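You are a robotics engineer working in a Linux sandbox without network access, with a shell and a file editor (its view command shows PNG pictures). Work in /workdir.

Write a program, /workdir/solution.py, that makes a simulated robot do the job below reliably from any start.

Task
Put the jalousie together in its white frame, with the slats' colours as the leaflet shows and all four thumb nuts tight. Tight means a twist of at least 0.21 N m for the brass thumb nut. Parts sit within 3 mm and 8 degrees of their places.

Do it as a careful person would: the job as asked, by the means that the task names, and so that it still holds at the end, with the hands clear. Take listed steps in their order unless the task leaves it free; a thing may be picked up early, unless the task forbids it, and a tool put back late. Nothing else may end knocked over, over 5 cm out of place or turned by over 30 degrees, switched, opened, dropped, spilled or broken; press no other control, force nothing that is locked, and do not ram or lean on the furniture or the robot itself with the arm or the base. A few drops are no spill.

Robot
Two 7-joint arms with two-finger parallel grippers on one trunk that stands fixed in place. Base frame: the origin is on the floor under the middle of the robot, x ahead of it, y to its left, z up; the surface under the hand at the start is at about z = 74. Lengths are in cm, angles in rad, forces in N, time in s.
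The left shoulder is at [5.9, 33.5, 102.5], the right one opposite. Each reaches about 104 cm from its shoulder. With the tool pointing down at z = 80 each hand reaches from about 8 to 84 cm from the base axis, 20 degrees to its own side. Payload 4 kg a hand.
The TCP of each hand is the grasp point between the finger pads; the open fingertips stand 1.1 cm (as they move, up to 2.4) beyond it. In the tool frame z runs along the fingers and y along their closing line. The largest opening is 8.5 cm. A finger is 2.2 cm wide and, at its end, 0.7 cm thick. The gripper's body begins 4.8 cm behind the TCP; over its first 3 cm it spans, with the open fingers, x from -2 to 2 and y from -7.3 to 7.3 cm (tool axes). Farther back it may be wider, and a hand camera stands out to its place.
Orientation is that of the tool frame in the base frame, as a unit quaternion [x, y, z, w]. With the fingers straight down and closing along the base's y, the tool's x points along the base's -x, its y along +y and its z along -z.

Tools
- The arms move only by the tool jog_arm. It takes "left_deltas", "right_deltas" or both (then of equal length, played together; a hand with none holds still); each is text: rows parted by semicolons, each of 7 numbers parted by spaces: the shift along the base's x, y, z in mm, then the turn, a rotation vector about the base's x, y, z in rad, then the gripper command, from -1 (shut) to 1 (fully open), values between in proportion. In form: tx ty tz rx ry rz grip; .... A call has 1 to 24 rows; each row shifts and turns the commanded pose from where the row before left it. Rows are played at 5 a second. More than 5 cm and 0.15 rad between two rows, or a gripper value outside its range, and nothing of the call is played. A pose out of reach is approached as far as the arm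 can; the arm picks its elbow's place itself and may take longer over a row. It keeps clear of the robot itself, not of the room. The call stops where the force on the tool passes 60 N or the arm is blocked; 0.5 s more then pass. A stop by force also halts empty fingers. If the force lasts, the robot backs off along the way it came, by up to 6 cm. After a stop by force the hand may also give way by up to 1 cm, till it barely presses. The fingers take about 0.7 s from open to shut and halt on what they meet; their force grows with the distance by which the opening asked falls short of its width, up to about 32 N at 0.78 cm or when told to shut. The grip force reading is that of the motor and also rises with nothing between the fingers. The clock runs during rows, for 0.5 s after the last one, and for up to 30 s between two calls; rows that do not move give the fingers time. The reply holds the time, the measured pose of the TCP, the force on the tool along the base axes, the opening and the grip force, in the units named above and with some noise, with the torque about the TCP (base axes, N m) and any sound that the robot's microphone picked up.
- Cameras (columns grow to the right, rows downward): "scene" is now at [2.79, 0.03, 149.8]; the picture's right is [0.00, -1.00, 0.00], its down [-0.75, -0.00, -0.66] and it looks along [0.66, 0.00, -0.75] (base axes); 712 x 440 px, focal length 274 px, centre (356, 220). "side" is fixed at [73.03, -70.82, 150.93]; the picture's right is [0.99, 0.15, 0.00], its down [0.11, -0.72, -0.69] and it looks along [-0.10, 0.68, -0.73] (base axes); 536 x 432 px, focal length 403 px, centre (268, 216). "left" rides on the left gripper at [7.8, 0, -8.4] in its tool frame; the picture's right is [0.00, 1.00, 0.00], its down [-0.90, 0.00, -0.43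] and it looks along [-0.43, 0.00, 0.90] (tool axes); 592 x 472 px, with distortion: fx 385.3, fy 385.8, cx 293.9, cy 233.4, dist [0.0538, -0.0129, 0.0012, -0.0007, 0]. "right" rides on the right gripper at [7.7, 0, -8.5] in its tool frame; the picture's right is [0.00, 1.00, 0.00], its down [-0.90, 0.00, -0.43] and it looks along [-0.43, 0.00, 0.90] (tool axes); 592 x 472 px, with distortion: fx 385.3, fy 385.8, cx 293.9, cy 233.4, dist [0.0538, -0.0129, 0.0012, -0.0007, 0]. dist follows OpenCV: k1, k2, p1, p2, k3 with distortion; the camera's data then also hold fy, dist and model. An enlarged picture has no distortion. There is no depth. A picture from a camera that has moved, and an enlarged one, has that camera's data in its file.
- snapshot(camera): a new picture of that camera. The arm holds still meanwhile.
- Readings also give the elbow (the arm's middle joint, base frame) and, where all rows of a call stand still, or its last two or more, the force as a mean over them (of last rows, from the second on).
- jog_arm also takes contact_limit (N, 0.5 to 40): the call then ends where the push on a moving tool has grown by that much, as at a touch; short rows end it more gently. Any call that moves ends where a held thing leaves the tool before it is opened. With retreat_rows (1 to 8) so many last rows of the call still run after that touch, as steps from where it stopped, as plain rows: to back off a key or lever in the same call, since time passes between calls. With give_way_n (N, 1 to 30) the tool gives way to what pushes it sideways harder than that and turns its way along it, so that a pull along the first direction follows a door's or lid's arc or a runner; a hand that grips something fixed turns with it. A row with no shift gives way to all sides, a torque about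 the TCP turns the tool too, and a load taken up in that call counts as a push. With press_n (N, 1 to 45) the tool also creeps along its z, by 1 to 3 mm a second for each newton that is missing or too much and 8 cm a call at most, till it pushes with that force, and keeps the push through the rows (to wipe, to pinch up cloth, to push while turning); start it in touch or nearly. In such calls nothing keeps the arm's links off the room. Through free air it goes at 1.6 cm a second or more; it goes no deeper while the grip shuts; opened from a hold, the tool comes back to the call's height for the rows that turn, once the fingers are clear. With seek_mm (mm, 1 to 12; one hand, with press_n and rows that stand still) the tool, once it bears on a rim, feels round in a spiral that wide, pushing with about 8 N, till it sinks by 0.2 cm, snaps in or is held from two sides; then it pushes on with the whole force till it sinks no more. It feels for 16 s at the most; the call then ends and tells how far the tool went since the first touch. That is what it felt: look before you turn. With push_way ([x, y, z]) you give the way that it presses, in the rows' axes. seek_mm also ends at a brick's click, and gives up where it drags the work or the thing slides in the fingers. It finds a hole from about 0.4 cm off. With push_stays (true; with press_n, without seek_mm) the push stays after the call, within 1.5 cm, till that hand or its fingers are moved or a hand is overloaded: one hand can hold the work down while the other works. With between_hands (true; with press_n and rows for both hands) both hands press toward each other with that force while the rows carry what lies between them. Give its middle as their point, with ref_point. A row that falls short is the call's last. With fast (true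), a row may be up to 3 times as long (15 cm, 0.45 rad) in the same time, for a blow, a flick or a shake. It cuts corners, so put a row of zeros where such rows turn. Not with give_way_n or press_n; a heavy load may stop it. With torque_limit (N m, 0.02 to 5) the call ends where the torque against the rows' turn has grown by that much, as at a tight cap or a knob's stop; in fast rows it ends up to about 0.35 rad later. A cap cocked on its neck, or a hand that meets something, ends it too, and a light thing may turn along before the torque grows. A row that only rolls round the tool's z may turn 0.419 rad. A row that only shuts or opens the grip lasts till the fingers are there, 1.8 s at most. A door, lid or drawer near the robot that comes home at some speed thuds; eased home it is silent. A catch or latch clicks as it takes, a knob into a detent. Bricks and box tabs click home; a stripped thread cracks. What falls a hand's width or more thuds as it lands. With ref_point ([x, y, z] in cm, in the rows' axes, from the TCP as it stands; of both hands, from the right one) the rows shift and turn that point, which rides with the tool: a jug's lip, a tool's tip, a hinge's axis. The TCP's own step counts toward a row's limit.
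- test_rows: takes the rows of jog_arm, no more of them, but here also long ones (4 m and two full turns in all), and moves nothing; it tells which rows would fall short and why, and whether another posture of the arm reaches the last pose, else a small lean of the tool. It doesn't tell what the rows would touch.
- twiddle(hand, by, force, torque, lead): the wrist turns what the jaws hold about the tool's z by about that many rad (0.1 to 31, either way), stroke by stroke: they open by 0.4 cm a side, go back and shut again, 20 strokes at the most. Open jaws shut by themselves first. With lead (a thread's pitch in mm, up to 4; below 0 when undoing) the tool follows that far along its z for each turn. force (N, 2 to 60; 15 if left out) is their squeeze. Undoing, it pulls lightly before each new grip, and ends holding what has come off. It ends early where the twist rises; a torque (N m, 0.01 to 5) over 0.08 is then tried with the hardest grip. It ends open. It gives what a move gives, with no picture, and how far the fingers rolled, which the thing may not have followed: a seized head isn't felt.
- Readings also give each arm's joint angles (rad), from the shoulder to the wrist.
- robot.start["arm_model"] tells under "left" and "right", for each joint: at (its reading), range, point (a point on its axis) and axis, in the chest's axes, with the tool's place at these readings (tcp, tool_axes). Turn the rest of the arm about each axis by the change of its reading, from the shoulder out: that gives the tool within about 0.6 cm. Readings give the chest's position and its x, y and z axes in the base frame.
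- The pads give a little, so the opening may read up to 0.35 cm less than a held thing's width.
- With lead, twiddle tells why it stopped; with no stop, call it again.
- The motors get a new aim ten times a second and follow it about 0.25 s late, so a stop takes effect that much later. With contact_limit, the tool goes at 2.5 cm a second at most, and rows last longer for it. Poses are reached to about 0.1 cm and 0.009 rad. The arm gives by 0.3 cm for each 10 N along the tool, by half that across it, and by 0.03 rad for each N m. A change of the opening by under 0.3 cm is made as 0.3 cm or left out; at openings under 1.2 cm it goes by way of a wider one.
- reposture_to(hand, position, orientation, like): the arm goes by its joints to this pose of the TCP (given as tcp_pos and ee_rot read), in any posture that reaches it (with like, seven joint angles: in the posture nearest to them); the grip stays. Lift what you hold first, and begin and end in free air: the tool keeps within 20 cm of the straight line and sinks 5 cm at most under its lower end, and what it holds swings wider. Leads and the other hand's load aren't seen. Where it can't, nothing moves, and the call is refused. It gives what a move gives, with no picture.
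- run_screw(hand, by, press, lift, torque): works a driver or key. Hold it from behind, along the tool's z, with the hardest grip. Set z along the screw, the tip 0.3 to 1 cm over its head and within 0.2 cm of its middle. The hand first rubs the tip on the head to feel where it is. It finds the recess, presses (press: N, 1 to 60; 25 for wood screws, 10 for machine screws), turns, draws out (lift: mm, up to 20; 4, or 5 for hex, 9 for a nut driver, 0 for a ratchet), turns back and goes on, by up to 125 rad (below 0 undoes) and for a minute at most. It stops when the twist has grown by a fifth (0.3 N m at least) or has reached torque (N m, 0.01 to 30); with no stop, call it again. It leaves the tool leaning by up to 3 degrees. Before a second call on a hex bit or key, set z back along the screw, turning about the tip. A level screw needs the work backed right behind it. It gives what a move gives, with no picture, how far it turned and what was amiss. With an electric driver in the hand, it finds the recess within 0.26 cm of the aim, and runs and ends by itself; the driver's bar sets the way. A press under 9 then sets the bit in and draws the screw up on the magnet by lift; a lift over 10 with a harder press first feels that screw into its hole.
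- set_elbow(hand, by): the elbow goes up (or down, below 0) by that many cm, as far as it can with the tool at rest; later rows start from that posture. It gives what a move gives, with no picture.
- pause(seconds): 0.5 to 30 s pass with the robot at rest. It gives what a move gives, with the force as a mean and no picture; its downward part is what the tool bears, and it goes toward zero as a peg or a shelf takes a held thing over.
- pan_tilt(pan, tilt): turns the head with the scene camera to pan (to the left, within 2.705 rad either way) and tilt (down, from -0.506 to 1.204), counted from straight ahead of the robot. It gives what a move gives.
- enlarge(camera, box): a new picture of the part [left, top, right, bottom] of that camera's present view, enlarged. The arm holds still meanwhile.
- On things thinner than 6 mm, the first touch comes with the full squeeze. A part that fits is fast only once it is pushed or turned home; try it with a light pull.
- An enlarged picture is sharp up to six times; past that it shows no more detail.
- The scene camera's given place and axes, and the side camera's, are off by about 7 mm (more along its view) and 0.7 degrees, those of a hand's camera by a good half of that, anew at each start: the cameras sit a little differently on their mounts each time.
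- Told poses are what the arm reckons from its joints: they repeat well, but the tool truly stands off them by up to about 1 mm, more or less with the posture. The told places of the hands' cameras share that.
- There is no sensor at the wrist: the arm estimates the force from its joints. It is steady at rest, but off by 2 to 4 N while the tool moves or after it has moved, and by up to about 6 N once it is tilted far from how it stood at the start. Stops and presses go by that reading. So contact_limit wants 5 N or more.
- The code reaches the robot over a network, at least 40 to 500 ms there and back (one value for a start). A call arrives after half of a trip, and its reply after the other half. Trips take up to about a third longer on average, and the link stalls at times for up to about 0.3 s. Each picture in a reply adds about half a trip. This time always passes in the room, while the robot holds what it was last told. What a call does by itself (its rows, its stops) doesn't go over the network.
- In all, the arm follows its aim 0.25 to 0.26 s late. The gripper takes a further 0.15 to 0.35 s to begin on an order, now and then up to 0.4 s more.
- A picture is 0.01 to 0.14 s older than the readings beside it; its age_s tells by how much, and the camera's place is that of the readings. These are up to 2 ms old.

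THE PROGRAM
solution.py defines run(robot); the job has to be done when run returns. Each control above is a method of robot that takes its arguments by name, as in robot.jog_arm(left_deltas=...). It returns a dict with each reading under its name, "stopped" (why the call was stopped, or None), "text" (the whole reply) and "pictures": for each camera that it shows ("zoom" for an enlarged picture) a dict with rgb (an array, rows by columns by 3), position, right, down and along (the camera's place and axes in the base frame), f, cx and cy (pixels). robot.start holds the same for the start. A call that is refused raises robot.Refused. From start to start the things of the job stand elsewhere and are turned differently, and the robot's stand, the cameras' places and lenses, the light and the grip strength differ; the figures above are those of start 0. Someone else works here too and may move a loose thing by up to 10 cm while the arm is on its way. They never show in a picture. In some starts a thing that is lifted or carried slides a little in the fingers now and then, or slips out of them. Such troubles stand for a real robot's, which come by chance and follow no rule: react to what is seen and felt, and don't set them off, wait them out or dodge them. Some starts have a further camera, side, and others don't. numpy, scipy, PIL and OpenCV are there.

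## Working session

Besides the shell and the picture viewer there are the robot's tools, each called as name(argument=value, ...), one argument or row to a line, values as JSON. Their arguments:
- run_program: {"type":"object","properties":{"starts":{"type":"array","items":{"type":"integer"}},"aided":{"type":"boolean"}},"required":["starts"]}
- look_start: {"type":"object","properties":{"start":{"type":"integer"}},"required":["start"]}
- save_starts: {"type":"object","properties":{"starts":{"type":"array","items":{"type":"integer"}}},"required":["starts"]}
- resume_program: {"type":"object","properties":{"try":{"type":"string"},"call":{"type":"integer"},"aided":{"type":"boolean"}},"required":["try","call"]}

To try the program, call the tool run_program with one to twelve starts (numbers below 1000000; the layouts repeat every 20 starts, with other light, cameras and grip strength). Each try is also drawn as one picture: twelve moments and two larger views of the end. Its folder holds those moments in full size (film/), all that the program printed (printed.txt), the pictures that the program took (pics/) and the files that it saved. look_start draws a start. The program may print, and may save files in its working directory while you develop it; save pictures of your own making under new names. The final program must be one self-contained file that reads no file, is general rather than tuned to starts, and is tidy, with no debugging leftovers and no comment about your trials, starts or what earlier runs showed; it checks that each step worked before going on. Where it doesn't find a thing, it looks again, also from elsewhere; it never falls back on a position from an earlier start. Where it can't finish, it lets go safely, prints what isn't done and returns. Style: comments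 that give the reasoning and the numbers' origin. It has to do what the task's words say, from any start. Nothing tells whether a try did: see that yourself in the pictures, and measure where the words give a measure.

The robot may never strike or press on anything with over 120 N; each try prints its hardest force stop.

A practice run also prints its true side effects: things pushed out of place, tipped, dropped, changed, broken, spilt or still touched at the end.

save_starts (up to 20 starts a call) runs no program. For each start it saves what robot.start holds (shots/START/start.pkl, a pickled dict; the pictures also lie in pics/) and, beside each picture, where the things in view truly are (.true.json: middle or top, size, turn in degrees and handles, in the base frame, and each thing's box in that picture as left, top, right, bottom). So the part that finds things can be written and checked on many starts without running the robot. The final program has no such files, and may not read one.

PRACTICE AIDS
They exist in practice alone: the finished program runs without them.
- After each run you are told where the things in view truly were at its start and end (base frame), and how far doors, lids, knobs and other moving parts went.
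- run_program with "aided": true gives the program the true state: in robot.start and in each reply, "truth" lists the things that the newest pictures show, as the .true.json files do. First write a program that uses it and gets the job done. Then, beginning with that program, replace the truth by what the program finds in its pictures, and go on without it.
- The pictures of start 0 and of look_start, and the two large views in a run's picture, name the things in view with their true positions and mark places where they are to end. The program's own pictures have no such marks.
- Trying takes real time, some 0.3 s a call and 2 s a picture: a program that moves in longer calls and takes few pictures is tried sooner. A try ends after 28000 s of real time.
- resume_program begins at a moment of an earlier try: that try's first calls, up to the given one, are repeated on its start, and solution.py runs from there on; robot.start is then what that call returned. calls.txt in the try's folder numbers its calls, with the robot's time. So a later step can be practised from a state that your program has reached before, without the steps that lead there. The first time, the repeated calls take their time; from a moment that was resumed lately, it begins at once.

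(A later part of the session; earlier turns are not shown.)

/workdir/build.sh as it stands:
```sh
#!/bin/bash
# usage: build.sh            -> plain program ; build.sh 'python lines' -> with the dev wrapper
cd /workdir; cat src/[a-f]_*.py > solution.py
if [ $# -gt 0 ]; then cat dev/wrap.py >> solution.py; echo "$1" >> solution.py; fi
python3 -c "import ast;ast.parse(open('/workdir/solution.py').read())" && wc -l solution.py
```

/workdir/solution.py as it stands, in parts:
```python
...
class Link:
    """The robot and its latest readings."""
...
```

```bash
cd /workdir && f(){ sed -n "$2,$3p" runs/045_start$1/log.txt | grep " W " | sed 's/  */ /g; s/\[ /[/g; s/ F \[[^]]*\]//; s/ W / /; s/ ax \[/ ax[/' | awk -v n=$4 'NR%n==1 || n==1' | cut -c1-150; }; echo 431 far left; f 431 84 186 2; echo 420 near right; f 420 347 400 3
```

```text
431 far left
 222.6 wind 80 a2.3 gap 2.52 19.5 Tz 0.12 Ft [2. -0. 2.] e [0.08 -0.07 0.09 0.05 -0.13 -0.29] z 82.50 [81.5, 6.8, 80.9] y-141.0 t0 ax[81.29 6.89 80.95
 238.7 wind 240 a2.3 gap 2.52 19.2 Tz 0.09 Ft [0. -1. -0.] e [0.06 -0.08 0.19 -0.12 -0.06 0.2 ] z 82.54 [81.4, 6.8, 80.9] y60.0 t0 ax[81.29 6.89 80.95
 246.5 screw 320 a3.7 gap 3.77 0.0 Tz 0.11 Ft [-0. 0. -1.] e [0.03 0.02 0.03 0.03 0.31 0.38] z 82.35 [81.5, 6.8, 80.8] y-21.0 t0 ax[81.29 6.89 80.95]
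 263.3 wind 480 a2.3 gap 2.55 19.2 Tz 0.36 Ft [-0. 1. -2.] e [-0.04 0. -0.02 -0.33 0.46 -0.06] z 82.25 [81.3, 6.8, 80.8] y180.0 t0 ax[81.29 6.89 80.95
 275.2 wind 640 a2.3 gap 2.55 17.6 Tz 0.12 Ft [1. -1. 0.] e [0.04 0.06 0.11 0.03 0.03 0.26] z 82.32 [81.3, 6.8, 80.7] y20.0 t0 ax[81.29 6.89 80.95]
 289.0 wind 720 a2.3 gap 2.52 19.1 Tz 0.17 Ft [2. 2. 1.] e [-0.02 0.02 -0.04 -0.37 0.02 -0.04] z 82.14 [81.3, 6.8, 80.7] y-60.0 t0 ax[81.29 6.89 80.95
 301.2 wind 880 a2.3 gap 2.52 19.9 Tz 0.05 Ft [3. -1. 2.] e [0.05 0.05 0.05 -0.02 -0.08 -0.25] z 82.18 [81.3, 6.8, 80.6] y140.0 t0 ax[81.29 6.89 80.95
 314.1 screw 960 a3.7 gap 3.77 0.1 Tz 0.2 Ft [0. 1. -1.] e [0.01 -0.01 -0. 0.29 0.18 0.24] z 82.10 [81.3, 6.8, 80.6] y60.0 t0 ax[81.29 6.89 80.95]
 327.0 wind 1120 a2.3 gap 2.52 18.7 Tz 0.06 Ft [3. -2. 2.] e [0.14 0.06 0.06 0.11 -0.21 0.16] z 82.11 [81.3, 6.8, 80.6] y-100.0 t0 ax[81.29 6.89 80.95
 343.1 wind 1280 a2.3 gap 2.52 18.8 Tz 0.34 Ft [2. 0. 0.] e [0.07 0.04 0.17 0.25 -0.49 0.21] z 82.16 [81.3, 6.8, 80.5] y100.0 t0 ax[81.29 6.89 80.95]
 351.7 wind 1360 a2.3 gap 2.52 16.9 Tz 0.19 Ft [2. 1. 1.] e [0.06 0.04 0.03 -0.18 -0.22 -0.08] z 81.99 [81.3, 6.8, 80.5] y20.0 t0 ax[81.29 6.89 80.95]
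 368.4 wind 1520 a2.3 gap 2.52 19.2 Tz 0.23 Ft [3. 1. 1.] e [0.07 0.12 0.02 0.16 -0.36 -0.05] z 81.93 [81.3, 6.8, 80.4] y-140.0 t0 ax[81.29 6.89 80.95
 377.2 screw 1600 a3.7 gap 3.77 0.0 Tz 0.02 Ft [2. -1. -2.] e [0.02 0.03 -0.01 0.04 -0.08 0.25] z 81.87 [81.3, 6.8, 80.4] y140.0 t0 ax[81.29 6.89 80.9
 393.4 wind 1760 a2.3 gap 2.52 19.2 Tz 0.2 Ft [2. 1. -1.] e [0.05 0.02 0.09 0.01 -0.46 0.15] z 81.91 [81.4, 6.8, 80.3] y-20.0 t0 ax[81.29 6.89 80.95]
 409.2 wind 1920 a2.3 gap 2.52 18.9 Tz 0.16 Ft [3. -1. -1.] e [-0.01 -0.03 0.16 -0.16 -0.2 0.15] z 81.93 [81.4, 6.8, 80.3] y180.0 t0 ax[81.29 6.89 80.
 418.5 wind 2000 a2.3 gap 2.52 19.2 Tz 0.19 Ft [3. 0. -2.] e [0.07 0.08 0.18 0.32 -0.58 0.09] z 81.92 [81.4, 6.8, 80.3] y100.0 t0 ax[81.29 6.89 80.95]
 433.5 wind 2160 a2.3 gap 2.52 19.1 Tz 0.17 Ft [1. -0. -4.] e [0.02 0.04 0.24 0.11 -0.17 0.1 ] z 81.92 [81.3, 6.8, 80.2] y-61.0 t0 ax[81.29 6.89 80.95
 441.3 screw 2240 a3.7 gap 3.66 0.2 Tz 0.1 Ft [4. -1. -3.] e [0.09 -0.01 0.16 0.24 0.1 -0.34] z 81.83 [81.3, 6.8, 80.2] y-79.0 t0 ax[81.29 6.89 80.95]
 450.1 wind 2326 a2.3 gap 2.89 17.3 Tz 0.25 Ft [3. 0. -3.] e [0.07 0.08 0.23 -0.02 -0.38 0.06] z 81.90 [81.3, 6.8, 80.2] y-84.0 t0 ax[81.29 6.89 80.95
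 451.7 wind 2338 a2.3 gap 2.92 17.5 Tz 0.1 Ft [4. -1. -2.] e [0.06 0.03 0.23 0.04 -0.32 -0.01] z 81.90 [81.3, 6.8, 80.2] y-84.0 t0 ax[81.29 6.89 80.95
 458.4 wind 2350 a2.3 gap 2.81 16.5 Tz 0.09 Ft [3. -1. -3.] e [-0.01 0.03 0.23 0.08 -0.19 -0.33] z 81.90 [81.3, 6.8, 80.2] y-84.0 t0 ax[81.29 6.89 80.
 461.4 wind 2362 a2.3 gap 2.55 15.5 Tz 0.29 Ft [2. -0. -4.] e [0.02 0.02 0.24 0.03 -0.18 -0.4 ] z 81.91 [81.4, 6.8, 80.2] y-84.0 t0 ax[81.29 6.89 80.9
 463.8 wind 2367 a0.0 gap 2.59 28.9 Tz 0.59 Ft [3. -0. -3.] e [0.06 0.01 0.25 -0.16 -0.31 0.55] z 81.92 [81.4, 6.8, 80.2] y-84.0 t0 ax[81.29 6.89 80.9
 467.4 twist 2367 a3.7 gap 3.66 0.1 Tz 0.3 Ft [4. -0. -1.] e [0.01 0.09 0.17 0.11 -0.13 -0.34] z 81.84 [81.4, 6.8, 80.2] y-84.0 t0 ax[81.29 6.89 80.95
 474.9 wind 2453 a2.3 gap 2.92 18.3 Tz 0.37 Ft [6. -1. -1.] e [0.19 0.04 0.23 -0.04 -0.51 0.32] z 81.90 [81.5, 6.8, 80.2] y-88.0 t0 ax[81.29 6.89 80.9
 480.6 wind 2465 a2.3 gap 2.89 16.3 Tz 0.16 Ft [5. -0. -0.] e [0.07 0.19 0.19 0.28 -0.35 0.11] z 81.86 [81.3, 6.9, 80.2] y-88.0 t0 ax[81.29 6.89 80.95
 482.6 wind 2477 a2.3 gap 2.74 16.3 Tz 0.17 Ft [3. -2. -5.] e [-0.01 0.07 0.25 0.29 -0.19 -0.62] z 81.92 [81.3, 6.9, 80.2] y-88.0 t0 ax[81.29 6.89 80.
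 485.7 wind 2489 a2.3 gap 2.55 16.5 Tz 0.26 Ft [5. -1. -3.] e [0.03 0.07 0.26 -0.05 -0.24 0.08] z 81.93 [81.4, 6.8, 80.2] y-88.0 t0 ax[81.29 6.89 80.9
 488.0 wind 2494 a0.0 gap 2.63 29.2 Tz 0.6 Ft [5. -0. -1.] e [0.12 0.13 0.26 -0.22 -0.38 0.72] z 81.93 [81.4, 6.8, 80.2] y-88.0 t0 ax[81.29 6.89 80.95
 490.0 twist 2496 a0.0 gap 2.74 28.8 Tz 0.55 Ft [5. -1. -1.] e [0.11 0.13 0.26 -0.32 -0.35 0.32] z 81.93 [81.4, 6.8, 80.2] y-88.0 t0 ax[81.29 6.89 80.
 499.6 wind 2576 a2.3 gap 2.92 17.1 Tz 0.26 Ft [5. -0. -1.] e [0.15 0.06 0.22 -0.17 -0.36 -0.25] z 81.89 [81.4, 6.8, 80.2] y-90.0 t0 ax[81.29 6.89 80.
 504.6 wind 2588 a2.3 gap 2.89 15.6 Tz 0.34 Ft [2. 0. -1.] e [0.05 -0. 0.22 0.13 -0.34 -0.23] z 81.89 [81.4, 6.8, 80.2] y-90.0 t0 ax[81.29 6.89 80.95]
 507.8 wind 2600 a2.3 gap 2.74 16.4 Tz 0.11 Ft [3. 1. -4.] e [0.08 0.02 0.23 -0.01 -0.16 -0.36] z 81.90 [81.4, 6.8, 80.2] y-90.0 t0 ax[81.29 6.89 80.9
 510.2 wind 2612 a2.3 gap 2.59 15.8 Tz 0.45 Ft [5. 0. -4.] e [0.08 0.02 0.25 0.25 -0.26 0.27] z 81.92 [81.4, 6.8, 80.2] y-90.0 t0 ax[81.29 6.89 80.95]
 512.3 wind 2624 a2.3 gap 2.81 18.9 Tz 0.37 Ft [5. -0. -3.] e [0.1 0.05 0.26 0.02 -0.12 0.07] z 81.93 [81.4, 6.8, 80.2] y-91.0 t0 ax[81.29 6.89 80.95]
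 515.1 wind 2636 a2.3 gap 2.92 16.7 Tz 0.22 Ft [6. -2. -1.] e [0.12 0.04 0.23 0.03 0.01 -0.16] z 81.90 [81.4, 6.8, 80.2] y-91.0 t0 ax[81.29 6.89 80.95
 520.3 wind 2648 a2.3 gap 2.89 16.8 Tz 0.13 Ft [7. 1. 3.] e [0.11 0.2 0.23 0.32 -0.58 -0.05] z 81.90 [81.3, 6.8, 80.2] y-91.0 t0 ax[81.29 6.89 80.95]
 522.6 wind 2654 a0.0 gap 2.85 26.5 Tz -0.01 Ft [5. -0. 0.] e [0.12 0.2 0.21 0.14 -0.44 -0.45] z 81.88 [81.3, 6.8, 80.2] y-91.0 t0 ax[81.29 6.89 80.95
 524.2 wind 2658 a0.0 gap 2.77 24.5 Tz 0.05 Ft [6. 2. 1.] e [0.06 0.1 0.24 0.37 -0.43 -0.59] z 81.91 [81.3, 6.8, 80.2] y-91.0 t0 ax[81.29 6.89 80.95]
 526.5 wind 2664 a0.0 gap 2.66 28.1 Tz -0.17 Ft [5. -0. -1.] e [0. 0.05 0.25 0.09 -0.03 -0.66] z 81.92 [81.3, 6.8, 80.2] y-91.0 t0 ax[81.29 6.89 80.95
 528.1 wind 2668 a0.0 gap 2.55 25.9 Tz 0.05 Ft [4. -0. -5.] e [-0.03 0.03 0.26 0.24 -0.05 -0.29] z 81.93 [81.3, 6.8, 80.2] y-91.0 t0 ax[81.29 6.89 80.
 529.7 wind 2674 a0.0 gap 2.59 26.7 Tz 0.57 Ft [4. -1. -1.] e [0.02 0.06 0.24 0.09 -0.46 0.45] z 81.91 [81.3, 6.8, 80.2] y-91.0 t0 ax[81.29 6.89 80.95
 531.6 twist 2676 a0.0 gap 2.63 27.3 Tz 0.29 Ft [4. 0. -3.] e [0.05 0.07 0.23 -0.12 -0.3 0.66] z 81.90 [81.3, 6.8, 80.2] y-91.0 t0 ax[81.29 6.89 80.95
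 540.4 wind 2756 a2.3 gap 2.92 19.0 Tz 0.37 Ft [6. -1. 0.] e [0.11 0.04 0.24 0.05 0. -0.05] z 81.91 [81.4, 6.8, 80.2] y-92.0 t0 ax[81.29 6.89 80.95]
 546.1 wind 2768 a2.3 gap 2.89 16.7 Tz 0.34 Ft [5. 2. 1.] e [0.09 0.17 0.22 0.03 -0.41 0.04] z 81.89 [81.3, 6.8, 80.2] y-92.0 t0 ax[81.29 6.89 80.95]
 548.2 wind 2780 a2.3 gap 2.77 15.5 Tz 0.12 Ft [3. -0. -2.] e [0.04 0.07 0.23 0.19 -0.3 -0.53] z 81.90 [81.3, 6.8, 80.2] y-92.0 t0 ax[81.29 6.89 80.95
 550.8 wind 2792 a2.3 gap 2.55 15.2 Tz 0.39 Ft [3. 0. -5.] e [-0.01 0.01 0.25 0.01 -0.36 -0.17] z 81.92 [81.3, 6.8, 80.2] y-92.0 t0 ax[81.29 6.89 80.9
 553.0 wind 2797 a0.0 gap 2.63 29.1 Tz 0.8 Ft [3. 0. -2.] e [0.02 0.04 0.23 -0.15 -0.43 0.74] z 81.90 [81.3, 6.8, 80.2] y-92.0 t0 ax[81.29 6.89 80.95]
 556.8 twist 2797 a3.7 gap 3.74 0.0 Tz 0.25 Ft [5. -0. -2.] e [0.01 0.03 0.17 0.06 -0.06 -0.37] z 81.84 [81.3, 6.8, 80.2] y-92.0 t0 ax[81.29 6.89 80.9
420 near right
1239.7 wind 80 a2.3 gap 2.52 17.5 Tz 0.3 Ft [2. 0. -1.] e [0.05 0.14 0.18 -0.34 -0.11 0.19] z 82.55 [66.4, -12.9, 81.0] y99.0 t10 ax[66.39 -12.86 80.9
1260.2 wind 320 a2.3 gap 2.52 19.4 Tz -0.08 Ft [6. -1. 3.] e [0.11 -0.01 0.04 -0.21 -0.39 0.02] z 82.33 [66.5, -13.0, 80.9] y-140.0 t0 ax[66.39 -12.86
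1281.6 wind 480 a2.3 gap 2.52 18.5 Tz 0.04 Ft [3. 3. -2.] e [-0.04 -0.18 0.04 -0.24 -0.01 -0.05] z 82.27 [66.5, -13.0, 80.8] y60.0 t0 ax[66.39 -12.86 
1295.3 screw 640 a3.7 gap 3.76 0.0 Tz 0.2 Ft [2. 1. -1.] e [-0. -0.06 0.01 -0.05 0.04 -0.07] z 82.19 [66.5, -13.0, 80.8] y-100.0 t0 ax[66.39 -12.86 80
1316.2 wind 880 a2.3 gap 2.52 19.1 Tz -0.13 Ft [6. 1. 0.] e [0.1 -0.03 0.08 0.14 -0.45 -0.02] z 82.17 [66.5, -13.0, 80.7] y20.0 t0 ax[66.39 -12.86 80.
1331.2 wind 1040 a2.3 gap 2.52 19.1 Tz 0.05 Ft [5. -1. 2.] e [0.2 -0.08 0.09 0.2 0.05 0.14] z 82.13 [66.5, -13.0, 80.6] y-140.0 t0 ax[66.39 -12.86 80.
1351.7 wind 1280 a2.3 gap 2.52 19.1 Tz 0.03 Ft [7. -1. 2.] e [0.2 -0.05 0.06 0.32 -0.12 0.07] z 82.02 [66.5, -13.0, 80.5] y-20.0 t0 ax[66.39 -12.86 80
1373.5 wind 1440 a2.3 gap 2.52 17.0 Tz 0.08 Ft [3. 4. -2.] e [-0.07 -0.17 0.07 0.1 -0.15 -0.41] z 81.97 [66.5, -12.9, 80.5] y179.0 t0 ax[66.39 -12.86 
1387.1 screw 1600 a3.7 gap 3.76 0.1 Tz 0.1 Ft [2. 0. -2.] e [-0.06 0.16 -0.03 -0.14 -0.13 0.26] z 81.81 [66.5, -12.9, 80.4] y20.0 t0 ax[66.39 -12.86 8
1408.0 wind 1840 a2.3 gap 2.52 17.2 Tz 0.05 Ft [6. 3. -1.] e [-0.01 0.05 0.11 0.21 -0.18 0.01] z 81.87 [66.5, -12.9, 80.3] y140.0 t0 ax[66.39 -12.86 8
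1422.4 wind 2000 a2.3 gap 2.52 17.0 Tz -0.21 Ft [3. -0. -2.] e [0.04 0.02 0.16 0.12 -0.19 0.25] z 81.87 [66.5, -13.0, 80.3] y-20.0 t0 ax[66.39 -12.86 
1441.7 wind 2240 a2.3 gap 2.52 16.3 Tz -0.07 Ft [4. 1. -2.] e [0.05 -0.01 0.22 0.05 -0.13 0.48] z 81.85 [66.5, -13.0, 80.2] y100.0 t0 ax[66.39 -12.86 
1454.6 wind 2326 a2.3 gap 2.88 18.1 Tz 0.14 Ft [2. 2. -11.] e [-0.24 -0. 0.21 0.07 0.03 0.41] z 81.84 [66.7, -12.8, 80.2] y36.0 t0 ax[66.39 -12.86 80.
1457.5 wind 2344 a2.3 gap 2.88 17.9 Tz -0.04 Ft [3. -0. -5.] e [0.02 0.16 0.24 0.13 0.12 0.38] z 81.87 [66.7, -12.8, 80.2] y36.0 t0 ax[66.39 -12.86 80
1461.5 wind 2362 a2.3 gap 2.56 16.9 Tz -0.18 Ft [0. -0. -9.] e [-0.13 0.31 0.23 0.5 0.11 0.39] z 81.86 [66.7, -12.9, 80.2] y36.0 t0 ax[66.39 -12.86 80
1465.0 wind 2370 a0.0 gap 2.6 29.0 Tz 0.66 Ft [2. 2. -9.] e [-0.12 0.33 0.24 -0.22 0.41 1.67] z 81.87 [66.7, -12.9, 80.2] y36.0 t0 ax[66.39 -12.86 80.
```

```bash
cd /workdir && ./build.sh && cp solution.py /tmp/final_v5.py && awk 'length>120' solution.py; python dev/names.py | grep -v "unused local"; diff /tmp/final_v4.py solution.py; cat >> solution.py <<'E'


# Practice only: end the try once it has used 80 minutes of real time.
import time
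_began, _call, _run = time.monotonic(), Link.call, run


def _timed_call(self, control, **arguments):
    wall, clock = time.monotonic() - _began, self.last["time_s"]
    if wall > 4800 or (clock > 2400 and (abs(wall - clock) < 0.03 * clock or wall < 0.25 * clock)):
        raise KeyboardInterrupt
    return _call(self, control, **arguments)


def run(robot):
    Link.call = _timed_call
    try:
        _run(robot)
    except KeyboardInterrupt:
        print("Cut off by the practice time limit.")
    print("real time: %.0f s" % (time.monotonic() - _began))
E
python -c "import ast;ast.parse(open('solution.py').read())"
```

```text
2023 solution.py
self attrs undefined {'CELL', 'HOME', 'MAP_FROM'}
847a848
>         self.stud = None        # the stud that a nut is known to stand on
854c855
<         self.pose, self.sure = None, False
---
>         self.pose, self.stud, self.sure = None, None, False
1382c1383
<         missing = [nut for nut in self.nuts if not nut.fitted]
---
>         missing = [nut for nut in self.nuts if nut.stud is None]
1876,1877c1877,1879
<         in_sight = [nut for nut in self.nuts if nut.pose is not None and not nut.fitted]
<         nut = self.next_part(in_sight or self.nuts, stud[:3, 3])
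---
>         begun = [nut for nut in self.nuts if nut.stud == (x, y)]
>         loose = [nut for nut in self.nuts if nut.stud is None]
>         nut = self.next_part(begun or [nut for nut in loose if nut.pose is not None] or loose, stud[:3, 3])
1888c1890
<             nut.pose = upright(nut.pose)
---
>             nut.pose, nut.stud = upright(nut.pose), (x, y)
1898a1901
>             nut.stud = (x, y)
1904c1907
<         nut.lose()
---
>         nut.pose = None
1907,1908c1910,1912
<         nut.pose = self.best_of(nut, views, np.array(heights), (0.05, 0.05, 0.2, 0.5, 0.5, 5))
<         if nut.pose is None or nut.pose[2, 3] - seat[2, 3] > 0.28:
---
>         found = self.best_of(nut, views, np.array(heights), (0.05, 0.05, 0.2, 0.5, 0.5, 5))
>         nut.pose = seat if found is None else found
>         if found is None or found[2, 3] - seat[2, 3] > 0.28:
```

run_program(
  starts=[416],
)

```text
start 416: the program ran to its end; ended at 2613 s after 1048 calls; force stops 0; side effects: none; picture: runs/046_start416/film.png
truly, at the start (base frame, cm): jalousie slat middle [65.5, 32.6, 76.8], turned -90.0 degrees; jalousie slat middle [65.5, 21.8, 76.8], turned -90.0 degrees; jalousie slat middle [65.5, 29.9, 76.8], turned -90.0 degrees; jalousie slat middle [65.5, 19.1, 76.8], turned -90.0 degrees; jalousie slat middle [65.5, 27.2, 76.8], turned -90.0 degrees; jalousie slat middle [65.5, 16.4, 76.8], turned -90.0 degrees; jalousie slat middle [65.5, 24.5, 76.8], turned -90.0 degrees; jalousie slat middle [65.5, 13.7, 76.8], turned -90.0 degrees; cover batten middle [62.2, -27.0, 76.3], turned 0.0 degrees; cover batten middle [62.2, -32.8, 76.3], turned 0.0 degrees; brass thumb nut middle [48.4, -44.5, 74.9], turned -97.0 degrees; brass thumb nut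 middle [49.8, -16.3, 74.9], turned -95.0 degrees; brass thumb nut middle [61.2, -39.4, 75.7], turned -143.0 degrees; brass thumb nut middle [54.0, -39.0, 75.7], turned 98.0 degrees; jalousie frame middle [64.0, -5.5, 77.3], turned -90.0 degrees; jalousie leaflet middle [85.3, 16.0, 87.3], turned -89.0 degrees
truly, at the end (base frame, cm): jalousie slat middle [63.9, 3.8, 76.3], turned 90.0 degrees; jalousie slat middle [63.9, 1.1, 76.3], turned 90.0 degrees; jalousie slat middle [63.8, -1.6, 76.3], turned 90.0 degrees; jalousie slat middle [63.8, -4.3, 76.3], turned 90.0 degrees; jalousie slat middle [63.9, -7.0, 76.3], turned 90.0 degrees; jalousie slat middle [63.9, -9.7, 76.3], turned -90.0 degrees; jalousie slat middle [63.8, -12.4, 76.3], turned 90.0 degrees; jalousie slat middle [63.9, -15.1, 76.3], turned -90.0 degrees; cover batten middle [71.3, -5.6, 78.8], turned 90.0 degrees; cover batten middle [56.6, -5.6, 78.8], turned 90.0 degrees; brass thumb nut middle [56.5, -18.0, 80.2], turned 2.0 degrees; brass thumb nut middle [56.5, 6.8, 80.2], turned 64.0 degrees; brass thumb nut middle [71.3, -18.0, 80.2], turned 20.0 degrees; brass thumb nut middle [71.3, 6.8, 80.2], turned 30.0 degrees; trigger stick middle [53.0, -67.3, 80.7], turned -90.0 degrees; lever rest middle [53.0, -62.2, 78.3], turned -90.0 degrees
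the far left nut: a nut slipped out of the left hand
the far left nut: a nut slipped out of the right hand
The jalousie is together.
real time: 4360 s
```

```bash
cd /workdir && ./build.sh && cmp solution.py /tmp/final_v5.py && diff runs/046_start416/solution.py solution.py | grep -c '^>' ; tail -14 solution.py; grep -n -i "open(\|pickle\|import time\|truth\|start [0-9]\|debug" solution.py; sed -n 1,40p solution.py; python -c "import solution; print(solution.run)"
```

```text
2023 solution.py
0
        return False


def run(robot):
    job = Job(robot)
    undone = []
    for stage in job.stages():
        # A step that fails gets another round after the others of its stage, whose parts may be in its way.
        for _ in range(0 if undone else 3):
            stage = [step for step in stage if not job.attempt(*step)]
        undone += [name for name, _ in stage]
    if job.bare is not None:
        job.attempt("taking the hands away", job.stand_down)
    print("Not done: " + ", ".join(undone) if undone else "The jalousie is together.")
"""Assemble the jalousie: eight slats in the leaflet's colours, two battens, four tight nuts.

Every part is found by fitting its drawn edges to pictures. The white frame is the gauge: it
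calibrates the cameras, and a held part is measured against it just before it goes in.
Lengths are in cm, angles in degrees unless named otherwise, poses are 4 x 4 matrices.
"""
import functools
import itertools
from collections import namedtuple

import cv2
import numpy as np
from scipy import ndimage
from scipy.optimize import least_squares
from scipy.spatial.transform import Rotation

# ------------------------------------------------------------------------------------ poses

UP = np.array([0.0, 0.0, 1.0])
SIGNS = (1, -1)


def pose(place=(0, 0, 0), axes=np.eye(3)):
    result = np.eye(4)
    result[:3, :3], result[:3, 3] = axes, place
    return result


def shift(x=0.0, y=0.0, z=0.0):
    return pose((x, y, z))


def turn(axis, degrees):
    return pose(axes=Rotation.from_euler(axis, degrees, degrees=True).as_matrix())


def inverse(t):
    return np.linalg.inv(t)


<function run at 0x7f259db0f100>
```

View /workdir/runs/046_start416/film.png

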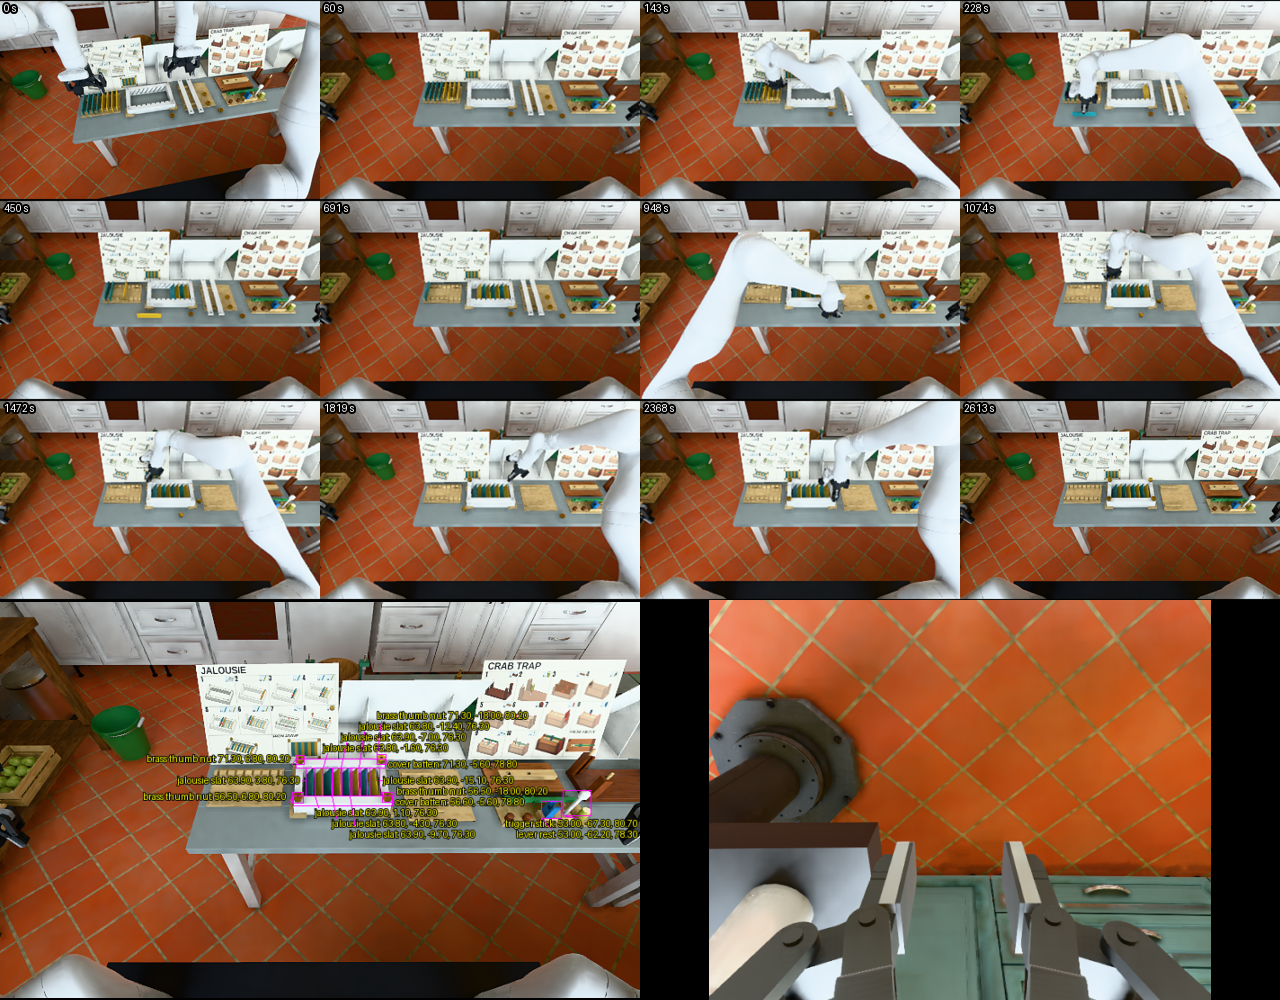

